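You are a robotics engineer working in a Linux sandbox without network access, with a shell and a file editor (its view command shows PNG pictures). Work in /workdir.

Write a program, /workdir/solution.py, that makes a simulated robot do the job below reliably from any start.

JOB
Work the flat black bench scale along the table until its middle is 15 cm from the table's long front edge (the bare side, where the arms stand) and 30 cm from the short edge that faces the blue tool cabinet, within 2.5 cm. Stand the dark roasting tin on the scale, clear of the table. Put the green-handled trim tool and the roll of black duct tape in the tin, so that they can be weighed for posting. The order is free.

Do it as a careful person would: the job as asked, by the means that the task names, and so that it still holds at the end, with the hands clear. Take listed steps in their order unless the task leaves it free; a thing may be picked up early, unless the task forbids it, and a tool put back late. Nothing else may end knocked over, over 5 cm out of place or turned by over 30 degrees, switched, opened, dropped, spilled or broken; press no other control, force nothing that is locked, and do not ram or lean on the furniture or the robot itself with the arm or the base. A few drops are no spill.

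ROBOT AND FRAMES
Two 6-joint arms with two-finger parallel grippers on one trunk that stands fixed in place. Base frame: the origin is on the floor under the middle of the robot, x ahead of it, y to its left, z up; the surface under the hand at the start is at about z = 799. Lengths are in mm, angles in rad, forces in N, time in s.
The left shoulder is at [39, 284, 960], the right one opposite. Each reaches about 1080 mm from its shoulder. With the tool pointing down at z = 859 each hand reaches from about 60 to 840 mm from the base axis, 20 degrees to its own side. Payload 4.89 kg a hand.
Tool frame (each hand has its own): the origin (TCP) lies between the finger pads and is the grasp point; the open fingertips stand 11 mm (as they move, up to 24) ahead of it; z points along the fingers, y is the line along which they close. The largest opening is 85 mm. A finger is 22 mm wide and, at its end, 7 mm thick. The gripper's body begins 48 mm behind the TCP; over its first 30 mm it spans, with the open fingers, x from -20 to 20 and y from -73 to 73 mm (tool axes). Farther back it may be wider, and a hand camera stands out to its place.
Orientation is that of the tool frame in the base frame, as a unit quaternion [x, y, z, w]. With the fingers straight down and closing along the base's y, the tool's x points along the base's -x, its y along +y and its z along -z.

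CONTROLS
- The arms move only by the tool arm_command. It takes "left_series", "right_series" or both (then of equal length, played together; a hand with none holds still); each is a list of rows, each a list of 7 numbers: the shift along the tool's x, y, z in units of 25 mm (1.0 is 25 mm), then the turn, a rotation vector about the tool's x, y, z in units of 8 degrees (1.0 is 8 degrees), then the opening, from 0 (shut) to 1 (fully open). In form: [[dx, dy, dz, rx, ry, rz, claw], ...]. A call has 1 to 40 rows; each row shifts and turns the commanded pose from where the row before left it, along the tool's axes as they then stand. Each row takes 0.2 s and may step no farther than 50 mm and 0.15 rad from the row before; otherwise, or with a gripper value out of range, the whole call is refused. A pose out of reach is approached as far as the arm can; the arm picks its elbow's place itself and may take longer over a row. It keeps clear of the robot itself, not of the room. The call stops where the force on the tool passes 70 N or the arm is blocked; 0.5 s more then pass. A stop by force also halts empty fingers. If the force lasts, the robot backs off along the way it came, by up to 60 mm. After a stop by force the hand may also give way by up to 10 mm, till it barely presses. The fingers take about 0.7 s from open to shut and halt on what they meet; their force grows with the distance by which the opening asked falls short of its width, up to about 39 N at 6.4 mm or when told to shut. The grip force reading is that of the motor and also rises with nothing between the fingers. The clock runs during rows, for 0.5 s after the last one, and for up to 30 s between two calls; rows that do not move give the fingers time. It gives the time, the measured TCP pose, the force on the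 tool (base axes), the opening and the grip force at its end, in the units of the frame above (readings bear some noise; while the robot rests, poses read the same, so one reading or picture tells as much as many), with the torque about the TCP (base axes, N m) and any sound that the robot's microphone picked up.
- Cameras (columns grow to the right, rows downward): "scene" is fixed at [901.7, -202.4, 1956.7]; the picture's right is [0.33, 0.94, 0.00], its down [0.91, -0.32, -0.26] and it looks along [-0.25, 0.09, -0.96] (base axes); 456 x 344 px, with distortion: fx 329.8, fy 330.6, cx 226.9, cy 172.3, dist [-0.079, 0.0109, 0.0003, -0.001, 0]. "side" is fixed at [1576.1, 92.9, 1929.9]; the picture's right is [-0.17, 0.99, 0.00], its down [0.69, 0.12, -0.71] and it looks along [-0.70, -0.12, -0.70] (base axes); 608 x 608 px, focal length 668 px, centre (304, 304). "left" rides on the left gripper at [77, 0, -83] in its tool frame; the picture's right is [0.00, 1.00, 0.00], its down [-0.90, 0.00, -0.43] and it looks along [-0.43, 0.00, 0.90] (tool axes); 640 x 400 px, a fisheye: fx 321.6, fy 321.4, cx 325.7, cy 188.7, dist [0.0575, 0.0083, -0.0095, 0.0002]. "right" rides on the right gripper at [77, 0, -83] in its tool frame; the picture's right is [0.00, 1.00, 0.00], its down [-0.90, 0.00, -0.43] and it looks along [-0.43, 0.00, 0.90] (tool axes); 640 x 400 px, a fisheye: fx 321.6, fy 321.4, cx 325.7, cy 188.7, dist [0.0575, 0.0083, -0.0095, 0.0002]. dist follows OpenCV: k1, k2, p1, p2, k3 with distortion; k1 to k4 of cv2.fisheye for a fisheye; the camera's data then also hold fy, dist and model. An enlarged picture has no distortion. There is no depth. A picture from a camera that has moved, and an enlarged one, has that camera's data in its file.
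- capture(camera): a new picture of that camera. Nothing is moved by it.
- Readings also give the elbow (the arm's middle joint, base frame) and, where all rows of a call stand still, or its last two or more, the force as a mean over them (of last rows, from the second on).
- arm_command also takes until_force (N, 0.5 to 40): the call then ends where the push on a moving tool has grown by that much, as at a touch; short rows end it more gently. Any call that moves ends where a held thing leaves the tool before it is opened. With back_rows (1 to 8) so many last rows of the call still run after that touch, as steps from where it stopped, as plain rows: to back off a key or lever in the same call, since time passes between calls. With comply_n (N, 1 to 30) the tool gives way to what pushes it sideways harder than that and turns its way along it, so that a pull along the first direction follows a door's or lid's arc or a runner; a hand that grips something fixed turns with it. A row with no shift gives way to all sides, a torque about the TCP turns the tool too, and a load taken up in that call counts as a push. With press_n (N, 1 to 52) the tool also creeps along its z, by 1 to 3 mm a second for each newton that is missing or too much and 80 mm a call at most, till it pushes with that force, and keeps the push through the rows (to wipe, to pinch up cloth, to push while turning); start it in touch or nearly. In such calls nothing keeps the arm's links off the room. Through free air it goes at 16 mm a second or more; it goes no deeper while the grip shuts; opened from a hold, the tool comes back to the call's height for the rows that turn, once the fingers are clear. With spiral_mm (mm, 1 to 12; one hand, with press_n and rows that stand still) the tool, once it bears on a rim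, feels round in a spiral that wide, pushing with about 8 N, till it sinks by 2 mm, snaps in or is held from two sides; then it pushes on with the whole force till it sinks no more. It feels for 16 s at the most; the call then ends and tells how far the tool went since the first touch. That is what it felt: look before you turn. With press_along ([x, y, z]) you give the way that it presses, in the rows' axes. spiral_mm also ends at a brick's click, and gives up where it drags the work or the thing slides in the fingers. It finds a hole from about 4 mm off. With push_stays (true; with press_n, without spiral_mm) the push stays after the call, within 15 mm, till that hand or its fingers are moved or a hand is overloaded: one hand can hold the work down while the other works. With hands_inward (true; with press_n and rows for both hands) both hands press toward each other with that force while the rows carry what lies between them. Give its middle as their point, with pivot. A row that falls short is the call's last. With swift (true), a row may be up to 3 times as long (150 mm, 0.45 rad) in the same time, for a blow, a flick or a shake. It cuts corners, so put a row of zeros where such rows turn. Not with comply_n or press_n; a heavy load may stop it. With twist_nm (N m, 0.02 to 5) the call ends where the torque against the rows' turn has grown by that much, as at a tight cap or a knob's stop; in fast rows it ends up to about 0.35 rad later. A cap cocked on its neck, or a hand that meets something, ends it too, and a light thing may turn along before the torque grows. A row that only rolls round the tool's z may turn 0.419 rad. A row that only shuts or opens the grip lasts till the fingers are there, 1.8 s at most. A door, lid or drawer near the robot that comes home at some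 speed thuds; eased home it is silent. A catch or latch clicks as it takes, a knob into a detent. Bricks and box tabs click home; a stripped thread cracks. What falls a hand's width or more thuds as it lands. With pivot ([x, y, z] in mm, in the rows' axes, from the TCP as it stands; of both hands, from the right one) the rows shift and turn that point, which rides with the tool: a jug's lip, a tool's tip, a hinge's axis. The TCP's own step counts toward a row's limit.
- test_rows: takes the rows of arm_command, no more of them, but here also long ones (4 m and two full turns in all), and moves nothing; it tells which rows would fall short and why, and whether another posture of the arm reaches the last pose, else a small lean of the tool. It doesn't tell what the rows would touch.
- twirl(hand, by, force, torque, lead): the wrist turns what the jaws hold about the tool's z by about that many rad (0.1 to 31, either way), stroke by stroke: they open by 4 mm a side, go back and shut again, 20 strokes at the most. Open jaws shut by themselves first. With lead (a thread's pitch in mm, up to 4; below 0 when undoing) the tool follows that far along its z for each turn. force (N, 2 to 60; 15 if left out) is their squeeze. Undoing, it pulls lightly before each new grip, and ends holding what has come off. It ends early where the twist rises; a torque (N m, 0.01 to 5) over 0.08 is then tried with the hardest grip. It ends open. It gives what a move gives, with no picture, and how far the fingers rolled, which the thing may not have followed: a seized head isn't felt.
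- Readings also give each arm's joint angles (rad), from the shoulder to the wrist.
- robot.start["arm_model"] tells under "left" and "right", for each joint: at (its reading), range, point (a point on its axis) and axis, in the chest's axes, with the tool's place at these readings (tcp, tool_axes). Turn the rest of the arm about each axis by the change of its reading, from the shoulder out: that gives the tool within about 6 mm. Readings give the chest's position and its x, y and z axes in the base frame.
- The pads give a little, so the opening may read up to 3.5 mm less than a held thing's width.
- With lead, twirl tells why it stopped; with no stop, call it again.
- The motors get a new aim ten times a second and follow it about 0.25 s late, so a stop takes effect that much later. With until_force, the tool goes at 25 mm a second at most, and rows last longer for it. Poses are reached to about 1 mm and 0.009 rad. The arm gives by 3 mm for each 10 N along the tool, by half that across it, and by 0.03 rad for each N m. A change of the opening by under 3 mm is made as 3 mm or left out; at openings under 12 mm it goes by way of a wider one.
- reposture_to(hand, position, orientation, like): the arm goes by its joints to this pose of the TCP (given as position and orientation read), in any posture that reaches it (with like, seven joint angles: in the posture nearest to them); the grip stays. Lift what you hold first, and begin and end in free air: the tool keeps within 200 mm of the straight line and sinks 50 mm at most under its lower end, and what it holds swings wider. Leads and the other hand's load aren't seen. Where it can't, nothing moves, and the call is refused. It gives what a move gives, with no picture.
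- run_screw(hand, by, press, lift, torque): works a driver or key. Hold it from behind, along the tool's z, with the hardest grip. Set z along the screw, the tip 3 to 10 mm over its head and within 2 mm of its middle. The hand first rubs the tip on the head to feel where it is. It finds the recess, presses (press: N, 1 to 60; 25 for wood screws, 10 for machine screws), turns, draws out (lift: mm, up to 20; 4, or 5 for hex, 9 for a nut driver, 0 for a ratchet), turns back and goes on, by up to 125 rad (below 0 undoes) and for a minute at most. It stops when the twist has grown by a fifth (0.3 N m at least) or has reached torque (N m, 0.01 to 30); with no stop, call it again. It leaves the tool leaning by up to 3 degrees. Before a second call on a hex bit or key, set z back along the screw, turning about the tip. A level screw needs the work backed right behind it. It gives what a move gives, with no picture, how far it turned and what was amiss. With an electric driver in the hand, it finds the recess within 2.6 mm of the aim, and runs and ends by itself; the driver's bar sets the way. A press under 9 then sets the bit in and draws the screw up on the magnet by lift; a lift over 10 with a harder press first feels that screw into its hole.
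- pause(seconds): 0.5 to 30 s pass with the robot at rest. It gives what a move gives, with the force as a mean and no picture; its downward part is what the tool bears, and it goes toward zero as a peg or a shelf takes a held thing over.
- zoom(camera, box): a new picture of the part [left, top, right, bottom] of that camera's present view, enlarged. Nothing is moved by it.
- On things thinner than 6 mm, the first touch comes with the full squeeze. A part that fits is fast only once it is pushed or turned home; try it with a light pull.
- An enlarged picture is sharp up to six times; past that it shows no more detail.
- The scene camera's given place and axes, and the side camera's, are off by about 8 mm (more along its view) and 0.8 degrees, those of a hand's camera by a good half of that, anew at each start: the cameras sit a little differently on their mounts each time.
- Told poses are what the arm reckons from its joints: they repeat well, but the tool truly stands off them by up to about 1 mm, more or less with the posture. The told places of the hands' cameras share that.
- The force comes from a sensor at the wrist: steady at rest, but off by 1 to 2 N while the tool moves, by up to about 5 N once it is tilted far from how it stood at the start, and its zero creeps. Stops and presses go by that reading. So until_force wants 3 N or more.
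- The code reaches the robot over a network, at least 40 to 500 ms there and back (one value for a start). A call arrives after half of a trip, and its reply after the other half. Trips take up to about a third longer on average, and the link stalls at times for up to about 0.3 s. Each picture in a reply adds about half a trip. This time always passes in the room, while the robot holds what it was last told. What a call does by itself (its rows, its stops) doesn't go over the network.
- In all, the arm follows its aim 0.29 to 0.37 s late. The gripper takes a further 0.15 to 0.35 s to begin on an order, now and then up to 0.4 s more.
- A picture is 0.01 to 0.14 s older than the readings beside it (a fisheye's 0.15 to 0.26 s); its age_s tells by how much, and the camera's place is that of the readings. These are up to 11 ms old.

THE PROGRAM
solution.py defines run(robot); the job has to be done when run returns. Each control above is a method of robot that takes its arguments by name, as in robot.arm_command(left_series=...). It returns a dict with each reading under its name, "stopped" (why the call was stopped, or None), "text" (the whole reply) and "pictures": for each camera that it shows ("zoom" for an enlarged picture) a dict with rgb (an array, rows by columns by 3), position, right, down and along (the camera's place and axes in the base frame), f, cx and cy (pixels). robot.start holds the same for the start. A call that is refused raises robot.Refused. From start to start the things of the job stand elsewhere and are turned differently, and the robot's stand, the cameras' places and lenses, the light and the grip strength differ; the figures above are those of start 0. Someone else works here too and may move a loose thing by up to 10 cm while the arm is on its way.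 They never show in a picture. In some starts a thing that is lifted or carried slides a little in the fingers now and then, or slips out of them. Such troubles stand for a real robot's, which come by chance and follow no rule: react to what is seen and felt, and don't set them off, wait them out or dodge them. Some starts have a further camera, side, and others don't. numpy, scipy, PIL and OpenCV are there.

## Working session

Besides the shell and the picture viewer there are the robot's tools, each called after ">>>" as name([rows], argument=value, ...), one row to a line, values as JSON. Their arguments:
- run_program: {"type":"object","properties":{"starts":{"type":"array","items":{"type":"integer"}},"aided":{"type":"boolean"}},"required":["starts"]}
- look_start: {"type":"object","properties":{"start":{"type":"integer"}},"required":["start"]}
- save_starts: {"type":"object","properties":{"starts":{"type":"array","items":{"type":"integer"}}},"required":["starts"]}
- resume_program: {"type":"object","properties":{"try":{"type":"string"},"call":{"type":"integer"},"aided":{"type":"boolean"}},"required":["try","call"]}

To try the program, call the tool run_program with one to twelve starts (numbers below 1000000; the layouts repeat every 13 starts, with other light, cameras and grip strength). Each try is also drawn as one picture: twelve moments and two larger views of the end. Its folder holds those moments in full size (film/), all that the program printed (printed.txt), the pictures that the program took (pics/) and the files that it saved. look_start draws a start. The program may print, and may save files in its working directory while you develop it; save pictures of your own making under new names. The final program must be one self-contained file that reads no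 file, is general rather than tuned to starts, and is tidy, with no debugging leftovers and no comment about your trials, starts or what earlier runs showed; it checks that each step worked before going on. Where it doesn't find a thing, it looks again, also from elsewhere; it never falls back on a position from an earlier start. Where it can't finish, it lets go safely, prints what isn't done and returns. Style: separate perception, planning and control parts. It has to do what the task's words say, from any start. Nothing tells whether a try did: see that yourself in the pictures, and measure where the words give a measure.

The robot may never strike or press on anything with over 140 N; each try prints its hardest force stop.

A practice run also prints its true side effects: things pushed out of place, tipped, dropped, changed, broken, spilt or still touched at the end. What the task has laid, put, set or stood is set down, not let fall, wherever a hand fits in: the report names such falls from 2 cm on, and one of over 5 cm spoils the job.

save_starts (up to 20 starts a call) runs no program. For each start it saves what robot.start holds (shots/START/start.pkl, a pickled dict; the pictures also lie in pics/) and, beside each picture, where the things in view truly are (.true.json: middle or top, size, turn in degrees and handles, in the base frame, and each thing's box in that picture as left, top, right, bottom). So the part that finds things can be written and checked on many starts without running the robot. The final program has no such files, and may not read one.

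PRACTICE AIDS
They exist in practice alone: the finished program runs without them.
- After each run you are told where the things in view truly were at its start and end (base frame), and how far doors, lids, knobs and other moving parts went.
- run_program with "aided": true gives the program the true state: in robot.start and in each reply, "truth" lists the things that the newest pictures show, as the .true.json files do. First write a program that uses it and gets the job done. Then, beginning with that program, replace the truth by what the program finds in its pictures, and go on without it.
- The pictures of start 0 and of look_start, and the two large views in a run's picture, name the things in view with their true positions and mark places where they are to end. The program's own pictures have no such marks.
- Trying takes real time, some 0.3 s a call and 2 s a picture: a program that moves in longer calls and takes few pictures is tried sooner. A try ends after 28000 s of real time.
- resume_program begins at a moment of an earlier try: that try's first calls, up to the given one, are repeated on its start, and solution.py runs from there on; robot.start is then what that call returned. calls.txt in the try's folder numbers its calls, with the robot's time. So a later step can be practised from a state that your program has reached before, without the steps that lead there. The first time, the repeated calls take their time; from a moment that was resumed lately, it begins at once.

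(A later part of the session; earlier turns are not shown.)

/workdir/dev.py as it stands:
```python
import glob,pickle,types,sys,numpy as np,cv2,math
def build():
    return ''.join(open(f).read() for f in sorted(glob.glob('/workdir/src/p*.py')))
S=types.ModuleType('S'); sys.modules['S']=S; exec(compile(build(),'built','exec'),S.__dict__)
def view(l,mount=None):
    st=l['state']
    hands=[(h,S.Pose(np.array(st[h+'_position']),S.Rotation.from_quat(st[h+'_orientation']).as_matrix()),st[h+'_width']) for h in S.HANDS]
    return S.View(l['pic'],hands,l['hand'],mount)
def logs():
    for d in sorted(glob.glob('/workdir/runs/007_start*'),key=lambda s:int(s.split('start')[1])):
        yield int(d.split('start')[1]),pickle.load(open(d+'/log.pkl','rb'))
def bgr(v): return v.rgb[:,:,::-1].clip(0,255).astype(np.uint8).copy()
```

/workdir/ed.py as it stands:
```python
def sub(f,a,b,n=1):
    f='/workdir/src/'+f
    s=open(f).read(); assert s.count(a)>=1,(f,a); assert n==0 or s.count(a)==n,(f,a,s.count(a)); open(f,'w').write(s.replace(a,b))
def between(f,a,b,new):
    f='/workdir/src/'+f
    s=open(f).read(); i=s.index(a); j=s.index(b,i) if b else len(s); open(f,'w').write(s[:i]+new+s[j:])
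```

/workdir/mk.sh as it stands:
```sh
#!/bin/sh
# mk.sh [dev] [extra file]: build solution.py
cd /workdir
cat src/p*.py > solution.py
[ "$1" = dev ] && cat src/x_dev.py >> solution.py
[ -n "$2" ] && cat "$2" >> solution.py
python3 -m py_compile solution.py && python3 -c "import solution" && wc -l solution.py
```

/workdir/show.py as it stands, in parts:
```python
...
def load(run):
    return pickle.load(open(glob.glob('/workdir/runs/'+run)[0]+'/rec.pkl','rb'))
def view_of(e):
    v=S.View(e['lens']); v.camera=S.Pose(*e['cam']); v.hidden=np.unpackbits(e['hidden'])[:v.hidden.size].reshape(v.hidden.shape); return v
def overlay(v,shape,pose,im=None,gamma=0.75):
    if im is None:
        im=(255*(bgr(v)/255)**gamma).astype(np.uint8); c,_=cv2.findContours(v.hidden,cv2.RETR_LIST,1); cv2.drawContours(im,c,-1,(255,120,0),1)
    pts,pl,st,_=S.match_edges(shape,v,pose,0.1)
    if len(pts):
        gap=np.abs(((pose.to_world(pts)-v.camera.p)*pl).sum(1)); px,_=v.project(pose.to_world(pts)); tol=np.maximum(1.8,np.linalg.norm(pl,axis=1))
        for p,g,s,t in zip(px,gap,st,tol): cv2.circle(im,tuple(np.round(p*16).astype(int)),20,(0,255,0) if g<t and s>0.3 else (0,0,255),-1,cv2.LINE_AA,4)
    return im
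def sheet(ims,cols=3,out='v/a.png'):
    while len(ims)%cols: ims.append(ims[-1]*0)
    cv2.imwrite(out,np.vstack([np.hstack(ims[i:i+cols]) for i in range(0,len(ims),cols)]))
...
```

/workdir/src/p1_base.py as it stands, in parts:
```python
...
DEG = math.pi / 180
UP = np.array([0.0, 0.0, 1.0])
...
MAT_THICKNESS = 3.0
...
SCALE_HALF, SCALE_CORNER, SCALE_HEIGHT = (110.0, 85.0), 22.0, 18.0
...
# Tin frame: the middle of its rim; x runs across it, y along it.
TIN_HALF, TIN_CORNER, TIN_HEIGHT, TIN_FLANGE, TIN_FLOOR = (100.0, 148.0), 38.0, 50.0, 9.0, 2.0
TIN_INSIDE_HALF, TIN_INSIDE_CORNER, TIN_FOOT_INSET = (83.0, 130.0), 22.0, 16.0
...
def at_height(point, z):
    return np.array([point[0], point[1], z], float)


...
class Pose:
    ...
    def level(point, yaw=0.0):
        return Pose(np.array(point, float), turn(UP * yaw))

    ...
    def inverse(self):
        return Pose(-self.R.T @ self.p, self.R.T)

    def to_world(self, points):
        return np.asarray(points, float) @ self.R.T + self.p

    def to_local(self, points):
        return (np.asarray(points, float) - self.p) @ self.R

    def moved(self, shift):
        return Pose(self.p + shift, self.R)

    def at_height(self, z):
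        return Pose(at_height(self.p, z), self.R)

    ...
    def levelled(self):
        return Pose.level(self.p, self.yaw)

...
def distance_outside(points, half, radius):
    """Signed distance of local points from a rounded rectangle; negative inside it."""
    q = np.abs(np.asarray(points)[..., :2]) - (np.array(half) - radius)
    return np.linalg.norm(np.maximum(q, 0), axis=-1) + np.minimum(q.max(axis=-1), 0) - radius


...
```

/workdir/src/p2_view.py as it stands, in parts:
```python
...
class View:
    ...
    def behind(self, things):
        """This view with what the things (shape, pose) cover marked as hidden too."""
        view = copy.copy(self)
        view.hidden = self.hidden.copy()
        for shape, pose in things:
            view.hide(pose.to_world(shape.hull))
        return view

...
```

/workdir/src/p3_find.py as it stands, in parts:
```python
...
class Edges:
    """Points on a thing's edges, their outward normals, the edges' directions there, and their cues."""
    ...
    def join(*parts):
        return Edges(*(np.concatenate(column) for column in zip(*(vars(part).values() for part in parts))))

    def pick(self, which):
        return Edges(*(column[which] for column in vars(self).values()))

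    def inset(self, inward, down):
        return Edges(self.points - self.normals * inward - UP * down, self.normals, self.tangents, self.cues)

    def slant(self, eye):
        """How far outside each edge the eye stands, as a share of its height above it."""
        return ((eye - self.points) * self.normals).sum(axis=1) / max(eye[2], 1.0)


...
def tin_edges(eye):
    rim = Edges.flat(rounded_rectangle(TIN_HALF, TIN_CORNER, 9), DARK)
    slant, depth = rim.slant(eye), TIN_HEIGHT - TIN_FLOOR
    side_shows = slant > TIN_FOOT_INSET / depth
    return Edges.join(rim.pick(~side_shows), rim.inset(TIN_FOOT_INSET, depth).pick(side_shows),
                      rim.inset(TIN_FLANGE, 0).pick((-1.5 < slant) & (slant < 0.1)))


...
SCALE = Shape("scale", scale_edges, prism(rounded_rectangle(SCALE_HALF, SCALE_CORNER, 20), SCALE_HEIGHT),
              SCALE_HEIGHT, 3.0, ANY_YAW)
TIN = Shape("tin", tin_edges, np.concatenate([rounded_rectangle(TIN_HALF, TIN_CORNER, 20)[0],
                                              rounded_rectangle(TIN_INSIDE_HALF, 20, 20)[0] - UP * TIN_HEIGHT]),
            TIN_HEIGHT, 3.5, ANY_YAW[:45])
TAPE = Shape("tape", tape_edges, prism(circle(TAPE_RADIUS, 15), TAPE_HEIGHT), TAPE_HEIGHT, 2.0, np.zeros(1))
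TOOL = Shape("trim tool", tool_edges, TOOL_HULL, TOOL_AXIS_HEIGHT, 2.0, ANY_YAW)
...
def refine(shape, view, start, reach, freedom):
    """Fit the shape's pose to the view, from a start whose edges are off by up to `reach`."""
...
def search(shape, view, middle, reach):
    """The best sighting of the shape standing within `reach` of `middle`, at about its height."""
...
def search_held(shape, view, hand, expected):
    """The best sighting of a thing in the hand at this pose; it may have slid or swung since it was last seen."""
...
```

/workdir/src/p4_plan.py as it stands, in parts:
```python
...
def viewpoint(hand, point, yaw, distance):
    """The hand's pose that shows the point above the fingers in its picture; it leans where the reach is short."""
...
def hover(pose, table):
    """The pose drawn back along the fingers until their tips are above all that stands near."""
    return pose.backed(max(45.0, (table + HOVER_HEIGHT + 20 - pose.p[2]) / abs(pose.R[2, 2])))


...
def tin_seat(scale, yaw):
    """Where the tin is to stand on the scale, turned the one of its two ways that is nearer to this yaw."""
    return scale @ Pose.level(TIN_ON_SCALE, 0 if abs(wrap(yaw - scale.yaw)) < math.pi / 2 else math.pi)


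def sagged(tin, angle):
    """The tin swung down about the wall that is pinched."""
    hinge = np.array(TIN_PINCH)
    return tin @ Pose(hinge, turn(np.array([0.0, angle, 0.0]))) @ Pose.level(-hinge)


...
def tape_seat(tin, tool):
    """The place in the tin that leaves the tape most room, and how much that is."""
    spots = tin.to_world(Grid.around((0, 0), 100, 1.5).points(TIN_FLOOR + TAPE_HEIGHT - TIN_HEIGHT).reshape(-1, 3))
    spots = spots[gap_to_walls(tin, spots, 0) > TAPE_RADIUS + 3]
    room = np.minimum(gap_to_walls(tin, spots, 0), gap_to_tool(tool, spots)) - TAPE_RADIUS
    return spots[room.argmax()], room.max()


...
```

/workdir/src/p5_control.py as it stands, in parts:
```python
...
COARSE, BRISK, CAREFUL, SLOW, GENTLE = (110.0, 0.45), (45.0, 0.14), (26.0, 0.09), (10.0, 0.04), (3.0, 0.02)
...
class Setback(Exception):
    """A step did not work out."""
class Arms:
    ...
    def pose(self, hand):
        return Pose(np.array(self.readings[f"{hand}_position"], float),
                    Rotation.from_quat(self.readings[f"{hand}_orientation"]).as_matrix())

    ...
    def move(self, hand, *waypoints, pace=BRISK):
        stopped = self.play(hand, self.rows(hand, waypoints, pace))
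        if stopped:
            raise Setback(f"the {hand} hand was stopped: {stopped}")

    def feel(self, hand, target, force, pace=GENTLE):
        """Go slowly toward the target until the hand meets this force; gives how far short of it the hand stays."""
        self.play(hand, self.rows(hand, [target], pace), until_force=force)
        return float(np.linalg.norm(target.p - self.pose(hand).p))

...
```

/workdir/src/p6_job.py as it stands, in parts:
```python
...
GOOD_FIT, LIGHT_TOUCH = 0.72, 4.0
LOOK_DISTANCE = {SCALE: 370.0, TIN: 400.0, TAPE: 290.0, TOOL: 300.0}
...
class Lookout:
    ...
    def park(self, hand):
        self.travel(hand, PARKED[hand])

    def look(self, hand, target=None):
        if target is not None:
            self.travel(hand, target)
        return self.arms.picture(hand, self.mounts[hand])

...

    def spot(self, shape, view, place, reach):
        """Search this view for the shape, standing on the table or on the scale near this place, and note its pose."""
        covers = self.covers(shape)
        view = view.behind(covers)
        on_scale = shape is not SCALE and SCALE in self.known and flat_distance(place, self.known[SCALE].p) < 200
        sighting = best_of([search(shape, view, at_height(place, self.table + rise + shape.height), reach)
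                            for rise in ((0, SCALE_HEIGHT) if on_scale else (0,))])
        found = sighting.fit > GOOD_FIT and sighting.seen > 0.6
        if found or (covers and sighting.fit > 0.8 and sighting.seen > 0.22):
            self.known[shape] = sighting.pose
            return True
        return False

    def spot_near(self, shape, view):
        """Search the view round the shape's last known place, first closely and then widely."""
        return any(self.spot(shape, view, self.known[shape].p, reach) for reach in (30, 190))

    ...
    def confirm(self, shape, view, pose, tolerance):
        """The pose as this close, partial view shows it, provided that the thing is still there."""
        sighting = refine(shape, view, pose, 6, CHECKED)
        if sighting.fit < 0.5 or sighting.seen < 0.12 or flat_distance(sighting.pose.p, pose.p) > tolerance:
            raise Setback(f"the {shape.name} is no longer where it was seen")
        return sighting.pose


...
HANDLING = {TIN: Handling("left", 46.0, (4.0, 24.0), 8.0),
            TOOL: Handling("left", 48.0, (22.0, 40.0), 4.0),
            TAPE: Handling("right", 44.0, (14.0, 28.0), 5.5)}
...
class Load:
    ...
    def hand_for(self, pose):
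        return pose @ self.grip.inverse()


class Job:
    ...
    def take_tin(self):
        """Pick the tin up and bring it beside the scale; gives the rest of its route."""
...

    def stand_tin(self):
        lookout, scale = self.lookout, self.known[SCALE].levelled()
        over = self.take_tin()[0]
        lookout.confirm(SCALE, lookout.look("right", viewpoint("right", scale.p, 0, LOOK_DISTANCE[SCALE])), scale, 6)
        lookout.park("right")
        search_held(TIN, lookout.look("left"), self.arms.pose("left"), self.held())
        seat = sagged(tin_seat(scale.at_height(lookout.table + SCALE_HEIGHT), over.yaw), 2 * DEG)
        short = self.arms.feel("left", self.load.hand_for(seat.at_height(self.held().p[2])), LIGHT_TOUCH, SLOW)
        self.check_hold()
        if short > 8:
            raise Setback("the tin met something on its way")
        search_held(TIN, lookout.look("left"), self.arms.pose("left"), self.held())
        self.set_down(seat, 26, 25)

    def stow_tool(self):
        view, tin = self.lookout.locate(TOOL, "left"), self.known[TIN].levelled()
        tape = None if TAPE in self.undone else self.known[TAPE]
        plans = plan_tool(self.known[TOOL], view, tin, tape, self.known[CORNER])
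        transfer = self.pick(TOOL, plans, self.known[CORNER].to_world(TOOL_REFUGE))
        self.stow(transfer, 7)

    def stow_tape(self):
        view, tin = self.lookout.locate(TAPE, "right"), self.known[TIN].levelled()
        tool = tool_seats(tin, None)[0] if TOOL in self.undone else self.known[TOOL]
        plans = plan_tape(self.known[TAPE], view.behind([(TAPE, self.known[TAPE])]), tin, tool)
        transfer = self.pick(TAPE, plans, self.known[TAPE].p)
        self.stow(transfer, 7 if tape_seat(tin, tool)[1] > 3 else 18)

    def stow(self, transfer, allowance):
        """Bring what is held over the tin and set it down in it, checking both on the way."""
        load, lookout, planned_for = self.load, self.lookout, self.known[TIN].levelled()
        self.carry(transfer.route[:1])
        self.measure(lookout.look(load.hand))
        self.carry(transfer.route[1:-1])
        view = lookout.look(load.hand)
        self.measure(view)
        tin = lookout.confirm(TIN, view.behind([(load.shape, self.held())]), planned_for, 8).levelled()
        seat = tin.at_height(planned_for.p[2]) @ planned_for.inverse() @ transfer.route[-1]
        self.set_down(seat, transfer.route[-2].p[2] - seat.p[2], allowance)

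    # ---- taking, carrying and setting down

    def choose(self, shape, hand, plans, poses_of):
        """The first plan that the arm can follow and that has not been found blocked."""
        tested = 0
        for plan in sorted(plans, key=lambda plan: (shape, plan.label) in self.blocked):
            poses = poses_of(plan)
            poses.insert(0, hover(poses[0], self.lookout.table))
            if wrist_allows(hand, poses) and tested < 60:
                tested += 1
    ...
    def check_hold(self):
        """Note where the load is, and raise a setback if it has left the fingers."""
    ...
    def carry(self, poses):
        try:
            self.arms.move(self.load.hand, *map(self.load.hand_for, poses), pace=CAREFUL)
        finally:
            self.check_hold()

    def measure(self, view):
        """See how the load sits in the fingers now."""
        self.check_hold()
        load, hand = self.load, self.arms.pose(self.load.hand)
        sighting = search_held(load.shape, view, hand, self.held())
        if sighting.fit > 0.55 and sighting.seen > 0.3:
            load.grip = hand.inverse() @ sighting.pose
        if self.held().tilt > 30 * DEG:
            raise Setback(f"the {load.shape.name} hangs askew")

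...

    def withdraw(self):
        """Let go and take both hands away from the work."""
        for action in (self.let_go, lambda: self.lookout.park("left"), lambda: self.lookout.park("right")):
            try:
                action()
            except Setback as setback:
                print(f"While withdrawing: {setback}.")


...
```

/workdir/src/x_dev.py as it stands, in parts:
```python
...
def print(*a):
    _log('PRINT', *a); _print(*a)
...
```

View /workdir/v/a.png

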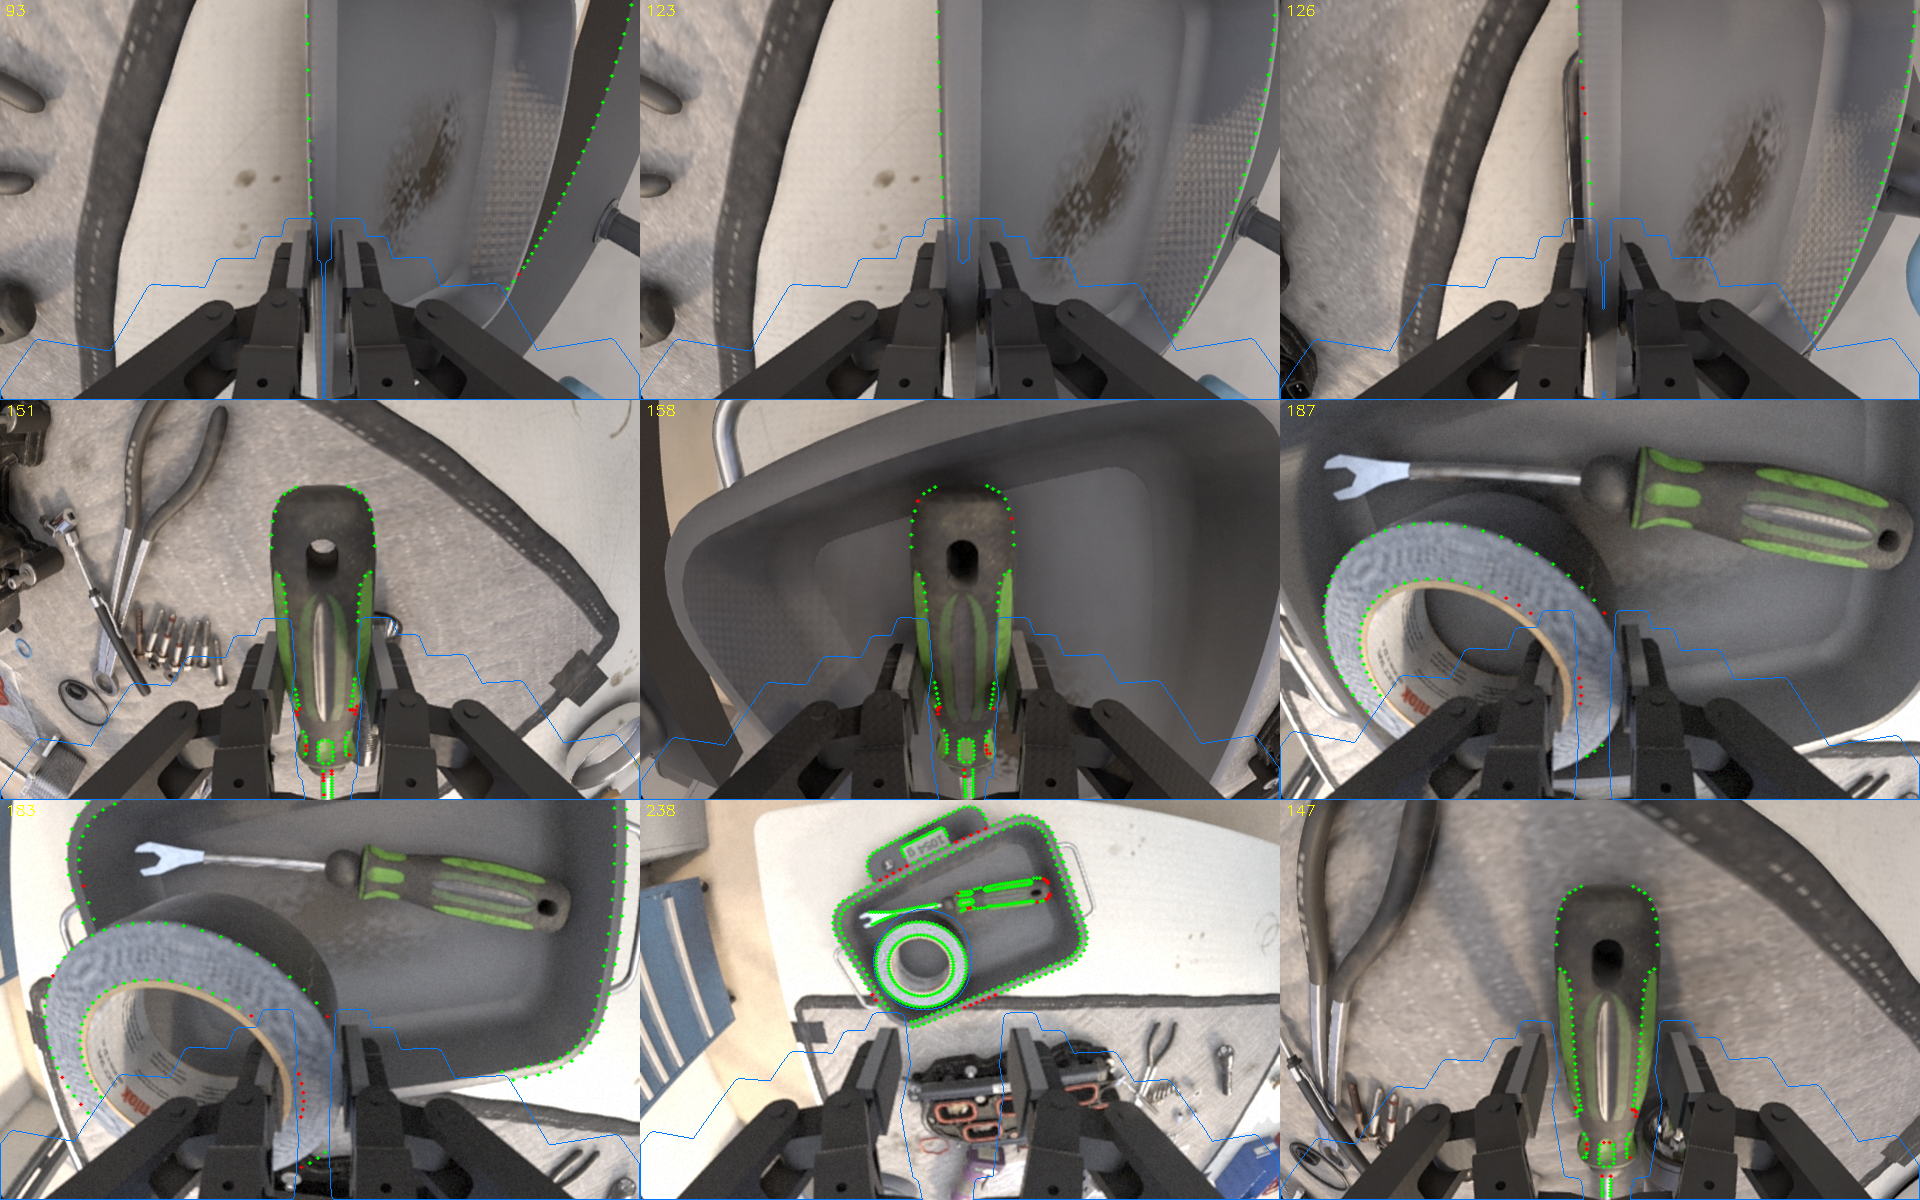

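```bash
cd /workdir && python3 - <<'EOF'
from ed import *
sub('p3_find.py','''    return Edges.join(rim.pick(~side_shows), rim.inset(TIN_FOOT_INSET, depth).pick(side_shows),
                      rim.inset(TIN_FLANGE, 0).pick((-1.5 < slant) & (slant < 0.1)))''','''    flange_shows = (slant > -1.5) & (slant < (0.7 if eye[2] < 120 else 0.1))
    return Edges.join(rim.pick(~side_shows), rim.inset(TIN_FOOT_INSET, depth).pick(side_shows),
                      rim.inset(TIN_FLANGE, 0).pick(flange_shows))''')
EOF
cat > t8.py <<'EOF'
from show import *
def hand_at(rec,call,h):
    for k in range(call,0,-1):
        r=rec[k][2]
        if isinstance(r,dict) and h+'_position' in r: return S.Pose(np.array(r[h+'_position']),S.Rotation.from_quat(r[h+'_orientation']).as_matrix())
rec,seen=load('009_start0'); ims=[]
E={e['call']:e for e in seen}
for g,cs in ((85,(85,93)),(115,(115,123,126))):
    grip=hand_at(rec,g,'left').inverse()@S.Pose(*E[g]['pose'])
    for c in cs:
        gr=grip if c==g else S.sagged(grip,S.TIN_SAG-2*S.DEG)
        h=hand_at(rec,c,'left'); v=view_of(E[c])
        for nm,s in (('refine',S.refine(S.TIN,v,h@gr,8,S.HELD)),('held',S.search_held(S.TIN,v,h,h@gr))):
            pin=lambda p:h.to_local(p.to_world((-96,0,0)))
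            print(c,nm,'fit %.2f seen %.2f'%(s.fit,s.seen),'pinch',np.round(pin(h@gr),1),np.round(pin(s.pose),1),'tilt %.1f'%np.degrees(s.pose.tilt),'low',round(s.pose.to_world(S.TIN.hull)[:,2].min(),1))
        ims.append(overlay(v,S.TIN,s.pose))
sheet(ims)
EOF
python3 t8.py
```

```text
85 refine fit 0.87 seen 0.29 pinch [  0.5  -0.2 -12.9] [  0.4   0.3 -21.1] tilt 2.1 low 795.8
85 held fit 0.87 seen 0.29 pinch [  0.5  -0.2 -12.9] [  0.4   0.3 -21.1] tilt 2.1 low 795.8
93 refine fit 0.93 seen 0.23 pinch [  0.5   1.3 -12.8] [-7.4 -0.9 18.5] tilt 13.6 low 803.6
93 held fit 0.94 seen 0.30 pinch [  0.5   1.3 -12.8] [-5.4 -1.1 21.2] tilt 10.8 low 786.0
115 refine fit 0.87 seen 0.29 pinch [ -0.2   0.4 -13.2] [ -0.3   0.9 -22.3] tilt 2.4 low 796.0
115 held fit 0.90 seen 0.30 pinch [ -0.2   0.4 -13.2] [-20.3   0.9 -22.3] tilt 2.4 low 796.0
123 refine fit 1.00 seen 0.29 pinch [ -0.2   1.9 -13.1] [ -1.7  -0.3 -17.8] tilt 0.8 low 841.2
123 held fit 1.00 seen 0.29 pinch [ -0.2   1.9 -13.1] [ -1.7  -0.3 -17.8] tilt 0.8 low 841.2
126 refine fit 0.85 seen 0.30 pinch [ -0.2   1.9 -13.1] [ -8.7   3.1 -10.4] tilt 0.9 low 835.1
126 held fit 0.97 seen 0.30 pinch [ -0.2   1.9 -13.1] [ 18.3  -0.6 -29.7] tilt 3.8 low 841.6
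```

View /workdir/v/a.png

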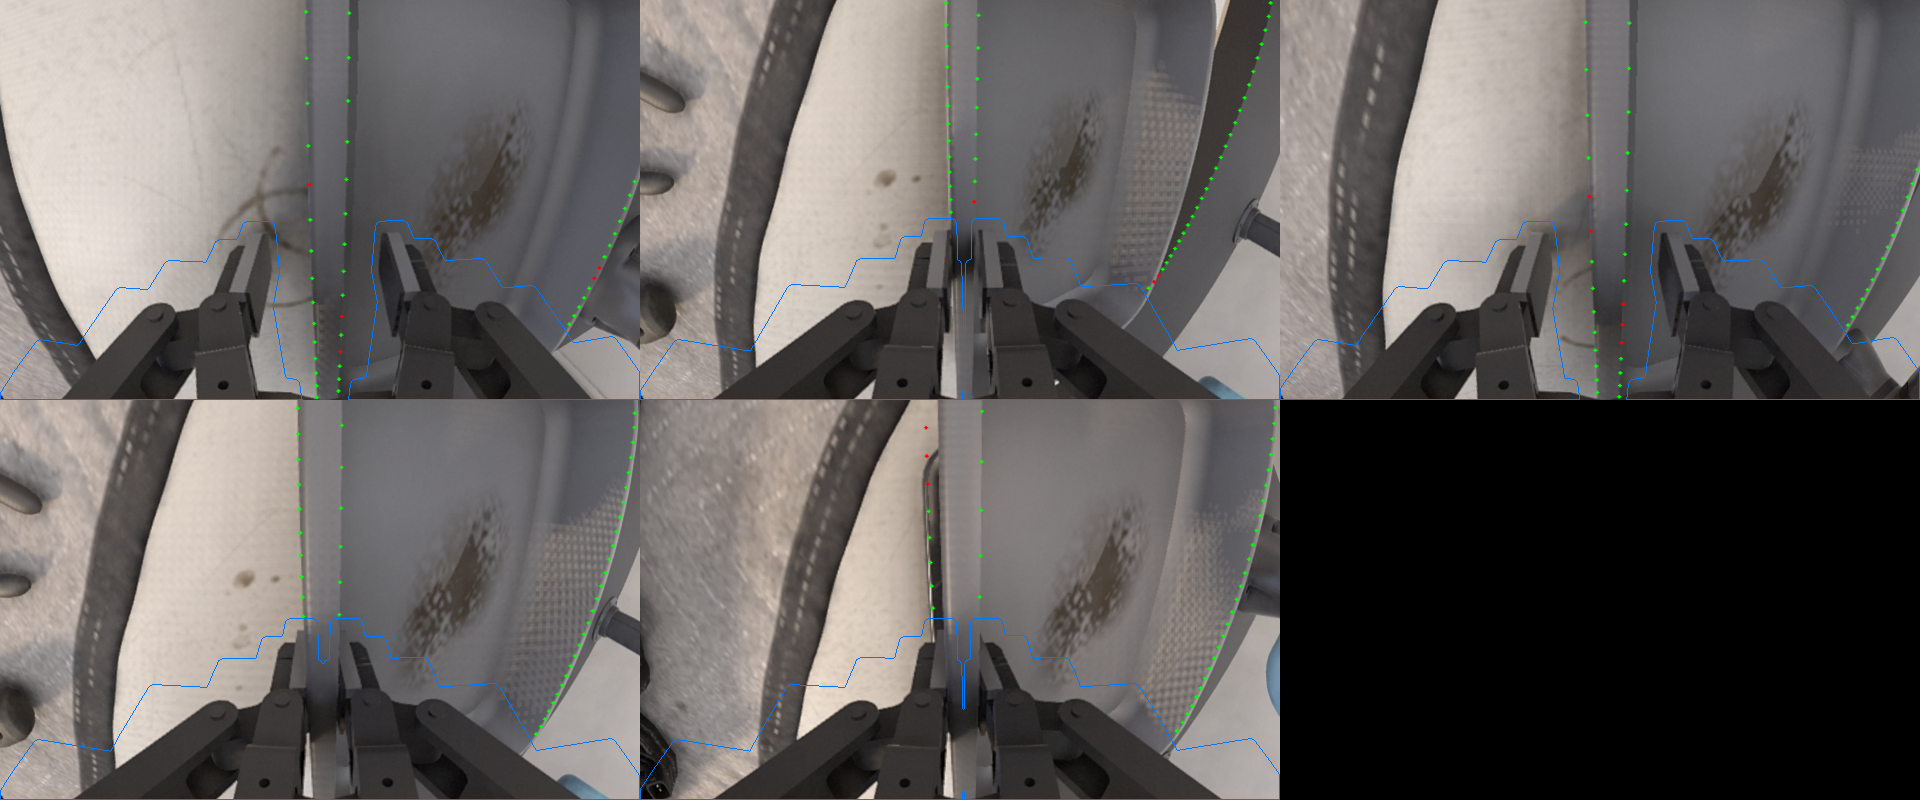

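```bash
cd /workdir && python3 - <<'EOF'
from ed import *
sub('p1_base.py',"(100.0, 148.0), 38.0, 50.0, 9.0, 2.0","(100.0, 148.0), 38.0, 50.0, 10.0, 4.0")
sub('p3_find.py',"slant, depth = rim.slant(eye), TIN_HEIGHT - TIN_FLOOR","slant, depth = rim.slant(eye), TIN_HEIGHT - 2")
f='p6_job.py'
between(f,"    def spot(self","    def spot_near",'''    def ground(self, shape, place):
        """The height of what the shape would stand on at this place."""
        def over(thing, half, radius):
            return thing in self.known and distance_outside(self.known[thing].to_local(place), half, radius) < 0

        if shape in (TAPE, TOOL) and over(TIN, TIN_HALF, TIN_CORNER):
            return self.ground(TIN, self.known[TIN].p) + TIN_FLOOR
        if shape is not SCALE and over(SCALE, SCALE_HALF, SCALE_CORNER):
            return self.table + SCALE_HEIGHT
        return self.table + (MAT_THICKNESS if shape in (TAPE, TOOL) else 0.0)

    def spot(self, shape, view, place, reach):
        """Search this view for the shape within reach of the place, and note its pose."""
        covers = self.covers(shape)
        view, ground = view.behind(covers), self.ground(shape, place)
        sighting = search(shape, view, at_height(place, ground + shape.height), reach)
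        place = sighting.pose.p
        if self.ground(shape, place) != ground:
            sighting = search(shape, view, at_height(place, self.ground(shape, place) + shape.height), 30)
        found = sighting.fit > GOOD_FIT and sighting.seen > 0.6
        if found or (covers and sighting.fit > 0.8 and sighting.seen > 0.22):
            self.known[shape] = sighting.pose
            return True
        return False

''')
between(f,"    def stand_tin","    def stow_tool",'''    def stand_tin(self):
        lookout, scale = self.lookout, self.known[SCALE].levelled().at_height(self.lookout.table + SCALE_HEIGHT)
        over = self.take_tin()[0]
        lookout.confirm(SCALE, lookout.look("right", viewpoint("right", scale.p, 0, LOOK_DISTANCE[SCALE])), scale, 6)
        lookout.park("right")
        self.load.refuge = self.held().p
        if self.sight_load(lookout.look("left")).to_world(TIN.hull)[:, 2].min() < scale.p[2] + 8:
            raise Setback("the tin has slid down in the fingers")
        seat = sagged(tin_seat(scale, over.yaw), 2 * DEG)
        short = self.arms.feel("left", self.load.hand_for(seat.at_height(self.held().p[2])), LIGHT_TOUCH, SLOW)
        self.check_hold()
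        if short > 8:
            raise Setback("the tin met something on its way")
        if not -9 < self.lower(seat) < 30:
            raise Setback("the tin did not come to rest on the scale")
        self.release()

''')
sub(f,"self.stow(transfer, 7)","self.stow(transfer, 10)")
sub(f,"self.stow(transfer, 7 if tape_seat(tin, tool)[1] > 3 else 18)","self.stow(transfer, 12 if tape_seat(tin, tool)[1] > 3 else 20)")
between(f,"    def stow(self","    # ---- taking",'''    def stow(self, transfer, allowance):
        """Bring what is held over the tin and lower it in; let go only if it comes to rest near the tin's floor."""
        load, planned_for = self.load, self.known[TIN].levelled()
        self.carry(transfer.route[:1])
        self.measure()
        self.carry(transfer.route[1:-1])
        view = self.measure().behind([(load.shape, self.held())])
        tin = self.lookout.confirm(TIN, view, planned_for, 8).levelled().at_height(planned_for.p[2])
        over, seat = (tin @ planned_for.inverse() @ pose for pose in transfer.route[-2:])
        for _ in range(3):
            self.carry([over])
            self.lower(seat)
            self.measure()
            if -9 < self.held().p[2] - seat.p[2] < allowance:
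                self.release()
                return
            self.carry([self.held().at_height(over.p[2])])
            self.measure()
        raise Setback(f"the {load.shape.name} did not come to rest in the tin")

''')
between(f,"    def measure(self","    def withdraw",'''    def sight_load(self, view):
        """The load's pose as this view of the hand shows it, or else as it is expected."""
        self.check_hold()
        sighting = search_held(self.load.shape, view, self.arms.pose(self.load.hand), self.held())
        return sighting.pose if sighting.fit > 0.55 and sighting.seen > 0.2 else self.held()

    def measure(self):
        """See how the load sits in the fingers now; gives the view."""
        load, view = self.load, self.lookout.look(self.load.hand)
        load.grip = self.arms.pose(load.hand).inverse() @ self.sight_load(view)
        if self.held().tilt > 30 * DEG:
            raise Setback(f"the {load.shape.name} hangs askew")
        return view

    def lower(self, seat):
        """Lower the load straight down until it bears; gives how far above the seat that is."""
        load = self.load
        bottom = self.arms.pose(load.hand).moved(UP * (seat.p[2] - 12 - self.held().p[2]))
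        self.arms.feel(load.hand, bottom, HANDLING[load.shape].touch)
        self.check_hold()
        return self.held().p[2] - seat.p[2]

    def release(self):
        load, self.load = self.load, None
        self.known[load.shape] = (self.arms.pose(load.hand) @ load.grip).levelled()
        self.arms.grip(load.hand, HANDLING[load.shape].opening)
        self.arms.move(load.hand, hover(self.arms.pose(load.hand), self.lookout.table), pace=SLOW)

    def let_go(self):
        """Put down at its refuge whatever is still held."""
        if self.load is None:
            return
        shape, refuge, held = self.load.shape, self.load.refuge, self.held()
        seat = Pose.level(at_height(refuge, self.lookout.ground(shape, refuge) + shape.height), held.yaw)
        height = max(held.p[2], seat.p[2] + 44)
        for step in (lambda: self.carry([held.at_height(height), seat.at_height(height)]), lambda: self.lower(seat),
                     self.release):
            try:
                if self.load is not None:
                    step()
            except Setback as setback:
                print(f"While putting the {shape.name} down: {setback}.")

''')
EOF
./mk.sh dev
cat > tr.sh <<'EOF'
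#!/bin/sh
# tr.sh RUN : short trace
grep -v "capture\| test every\| R [0-9]*  \[.*w 85.0 $" /workdir/runs/$1/trace.txt | cut -c1-${2:-190}
EOF
chmod +x tr.sh
```

```text
1448 solution.py
```

>>> run_program(starts=[1,2,3], aided=true)

```text
start 1: the program ran to its end; ended at 955 s after 478 calls; force stops 0; side effects: wad was pushed out of place; picture: runs/010_start1/film.png
truly, at the start (base frame, mm): bench scale middle [487.0, -133.0, 806.0], turned -65.0 degrees; bare table strip top [475.0, 200.0, 797.0], turned -90.0 degrees; roasting tin middle [498.0, 254.0, 822.0], turned 110.0 degrees; bench scale pan top [503.0, -125.0, 815.0], turned -65.0 degrees; trim clip tool middle [786.0, 248.0, 813.0], turned -90.0 degrees; duct tape roll middle [857.0, -466.0, 824.0], turned 85.0 degrees; bench scale tare button middle [432.0, -219.0, 816.0], slid to -0.0 (shut 0.0, open 2.0); near right captive bolt middle [792.0, -366.0, 849.0], slid to -0.0 (shut 0.0, open 10.0); rail bolt middle [785.0, -255.0, 853.0], turned -90.0 degrees; port gasket middle [812.0, -295.0, 869.0], turned -90.0 degrees; dust cap middle [754.0, -428.0, 811.0], turned -90.0 degrees; port gasket middle [797.0, -193.0, 869.0], turned -90.0 degrees; oil-stained paper wad middle [802.0, -293.0, 832.0]; rail bolt middle [770.0, -148.0, 853.0], turned -90.0 degrees; port gasket middle [866.0, -247.0, 869.0], turned -90.0 degrees; flashlight middle [806.0, 302.0, 817.0], turned -58.0 degrees
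truly, at the end (base frame, mm): bench scale middle [524.0, -206.0, 806.0], turned -69.0 degrees; bare table strip top [475.0, 200.0, 797.0], turned -90.0 degrees; roasting tin middle [787.0, 96.0, 854.0], turned 112.0 degrees; bench scale pan top [541.0, -200.0, 815.0], turned -69.0 degrees; trim clip tool middle [863.0, 258.0, 815.0], turned -53.0 degrees; duct tape roll middle [857.0, -467.0, 824.0], turned 85.0 degrees
truly, parts that move: bench scale tare button slides from 0 (shut) to 2 (open) mm: -0 at the start, -0 to -0 on the way, -0 at the end; near right captive bolt slides from 0 (shut) to 10 (open) mm: -0 at the start, -0 to -0 on the way, -0 at the end; lockout tail cap turns from 0 (shut) to 90 (open) degrees: 0 at the start, 0 to 0 on the way, 0 at the end; pliers handle turns from 0 (shut) to 22 (open) degrees: -0 at the start, -0 to -0 on the way, 0 at the end; flashlight button slides from 0 (shut) to 2 (open) mm: -0 at the start, -0 to -0 on the way, -0 at the end; far right captive bolt slides from 0 (shut) to 10 (open) mm: -0 at the start, -0 to -0 on the way, -0 at the end; near second captive bolt slides from 0 (shut) to 10 (open) mm: -0 at the start, -0 to -0 on the way, -0 at the end; near third captive bolt slides from 0 (shut) to 10 (open) mm: -0 at the start, -0 to -0 on the way, -0 at the end
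Looking again: the scale is no longer where it was seen.
Looking again: the tin met something on its way.
Looking again: the tin is not to be seen.
Looking again: the tin is not to be seen.
Looking again: the tin is not to be seen.
Looking again: the tin is not to be seen.
Looking again: the tin is not to be seen.
Looking again: the tin is not to be seen.
Not done: the scale at its place; the tin on the scale; the trim tool in the tin; the tape in the tin.

start 2: the program ran to its end; ended at 416 s after 216 calls; force stops 0; side effects: none; picture: runs/010_start2/film.png
truly, at the start (base frame, mm): bench scale middle [535.0, -160.0, 806.0], turned -65.0 degrees; bare table strip top [525.0, 200.0, 797.0], turned -90.0 degrees; roasting tin middle [524.0, 417.0, 822.0], turned -92.0 degrees; bench scale pan top [551.0, -153.0, 815.0], turned -65.0 degrees; trim clip tool middle [836.0, 248.0, 813.0], turned -90.0 degrees; duct tape roll middle [943.0, -449.0, 824.0], turned -90.0 degrees; bench scale tare button middle [480.0, -246.0, 816.0], slid to -0.0 (shut 0.0, open 2.0); flashlight middle [856.0, 302.0, 817.0], turned -58.0 degrees; near left captive bolt middle [792.0, -27.0, 847.0], slid to -0.0 (shut 0.0, open 10.0); hose pliers middle [872.0, 102.0, 805.0], turned -90.0 degrees; 13 mm hex socket middle [907.0, 233.0, 813.0], turned 110.0 degrees; pliers handle middle [861.0, 84.0, 805.0], turned to -0.0 degrees (shut 0.0, open 22.0); star-drive screw middle [892.0, 171.0, 806.0], turned -163.0 degrees; star-drive screw middle [903.0, 188.0, 806.0], turned -152.0 degrees; rusty hex screw middle [899.0, 161.0, 806.0], turned -172.0 degrees; rusty hex screw middle [907.0, 152.0, 806.0], turned -171.0 degrees
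truly, at the end (base frame, mm): bench scale middle [532.0, -300.0, 806.0], turned -65.0 degrees; bare table strip top [525.0, 200.0, 797.0], turned -90.0 degrees; roasting tin middle [554.0, -292.0, 840.0], turned -65.0 degrees; bench scale pan top [549.0, -292.0, 815.0], turned -65.0 degrees; trim clip tool middle [525.0, -302.0, 832.0], turned 157.0 degrees; duct tape roll middle [599.0, -345.0, 843.0], turned -136.0 degrees; bench scale tare button middle [477.0, -386.0, 816.0], slid to -0.0 (shut 0.0, open 2.0)
truly, parts that move: bench scale tare button slides from 0 (shut) to 2 (open) mm: -0 at the start, -0 to -0 on the way, -0 at the end; near left captive bolt slides from 0 (shut) to 10 (open) mm: -0 at the start, -0 to -0 on the way, -0 at the end; pliers handle turns from 0 (shut) to 22 (open) degrees: -0 at the start, -0 to -0 on the way, -0 at the end; lockout tail cap turns from 0 (shut) to 90 (open) degrees: 0 at the start, 0 to 0 on the way, 0 at the end; flashlight button slides from 0 (shut) to 2 (open) mm: -0 at the start, -0 to -0 on the way, -0 at the end; near right captive bolt slides from 0 (shut) to 10 (open) mm: -0 at the start, -0 to -0 on the way, -0 at the end; near second captive bolt slides from 0 (shut) to 10 (open) mm: -0 at the start, -0 to -0 on the way, -0 at the end; far right captive bolt slides from 0 (shut) to 10 (open) mm: -0 at the start, -0 to -0 on the way, -0 at the end
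Looking again: the tin slipped out of the fingers.
Looking again: the tin is no longer where it was seen.
Looking again: the tin slipped out of the fingers.
Done.

start 3: the program ran to its end; ended at 513 s after 280 calls; force stops 0; side effects: none; picture: runs/010_start3/film.png
truly, at the start (base frame, mm): bench scale middle [498.0, -188.0, 806.0], turned -65.0 degrees; bare table strip top [475.0, 150.0, 797.0], turned -90.0 degrees; roasting tin middle [438.0, 304.0, 822.0], turned 78.0 degrees; bench scale pan top [514.0, -180.0, 815.0], turned -65.0 degrees; trim clip tool middle [786.0, 198.0, 813.0], turned -90.0 degrees; duct tape roll middle [893.0, -499.0, 824.0], turned -90.0 degrees; near second captive bolt middle [733.0, -218.0, 842.0], slid to -0.0 (shut 0.0, open 10.0); rail bolt middle [770.0, -198.0, 853.0], turned -90.0 degrees; port gasket middle [797.0, -243.0, 869.0], turned -90.0 degrees; near third captive bolt middle [750.0, -320.0, 842.0], slid to -0.0 (shut 0.0, open 10.0); rail bolt middle [785.0, -305.0, 853.0], turned -90.0 degrees; near left captive bolt middle [742.0, -77.0, 847.0], slid to -0.0 (shut 0.0, open 10.0); bench scale tare button middle [443.0, -274.0, 816.0], slid to -0.0 (shut 0.0, open 2.0); port gasket middle [781.0, -138.0, 869.0], turned -90.0 degrees; flashlight middle [806.0, 252.0, 817.0], turned -58.0 degrees; port gasket middle [812.0, -345.0, 869.0], turned -90.0 degrees
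truly, at the end (base frame, mm): bench scale middle [498.0, -188.0, 806.0], turned -65.0 degrees; bare table strip top [475.0, 150.0, 797.0], turned -90.0 degrees; roasting tin middle [438.0, 304.0, 822.0], turned 78.0 degrees; bench scale pan top [514.0, -180.0, 815.0], turned -65.0 degrees; trim clip tool middle [786.0, 198.0, 813.0], turned -90.0 degrees; duct tape roll middle [893.0, -499.0, 824.0], turned -90.0 degrees
truly, parts that move: near second captive bolt slides from 0 (shut) to 10 (open) mm: -0 at the start, -0 to -0 on the way, -0 at the end; near third captive bolt slides from 0 (shut) to 10 (open) mm: -0 at the start, -0 to -0 on the way, -0 at the end; near left captive bolt slides from 0 (shut) to 10 (open) mm: -0 at the start, -0 to -0 on the way, -0 at the end; bench scale tare button slides from 0 (shut) to 2 (open) mm: -0 at the start, -0 to -0 on the way, -0 at the end; pliers handle turns from 0 (shut) to 22 (open) degrees: -0 at the start, -0 to -0 on the way, -0 at the end; lockout tail cap turns from 0 (shut) to 90 (open) degrees: 0 at the start, 0 to 0 on the way, 0 at the end; near right captive bolt slides from 0 (shut) to 10 (open) mm: -0 at the start, -0 to -0 on the way, -0 at the end; far right captive bolt slides from 0 (shut) to 10 (open) mm: -0 at the start, -0 to -0 on the way, -0 at the end
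Looking again: the tin is no longer where it was seen.
Looking again: the tin is no longer where it was seen.
Looking again: the tin is no longer where it was seen.
Looking again: the tin is no longer where it was seen.
Looking again: the tin is no longer where it was seen.
Looking again: the tin is no longer where it was seen.
Looking again: the tin is no longer where it was seen.
Not done: the scale at its place; the tin on the scale; the trim tool in the tin; the tape in the tin.
```

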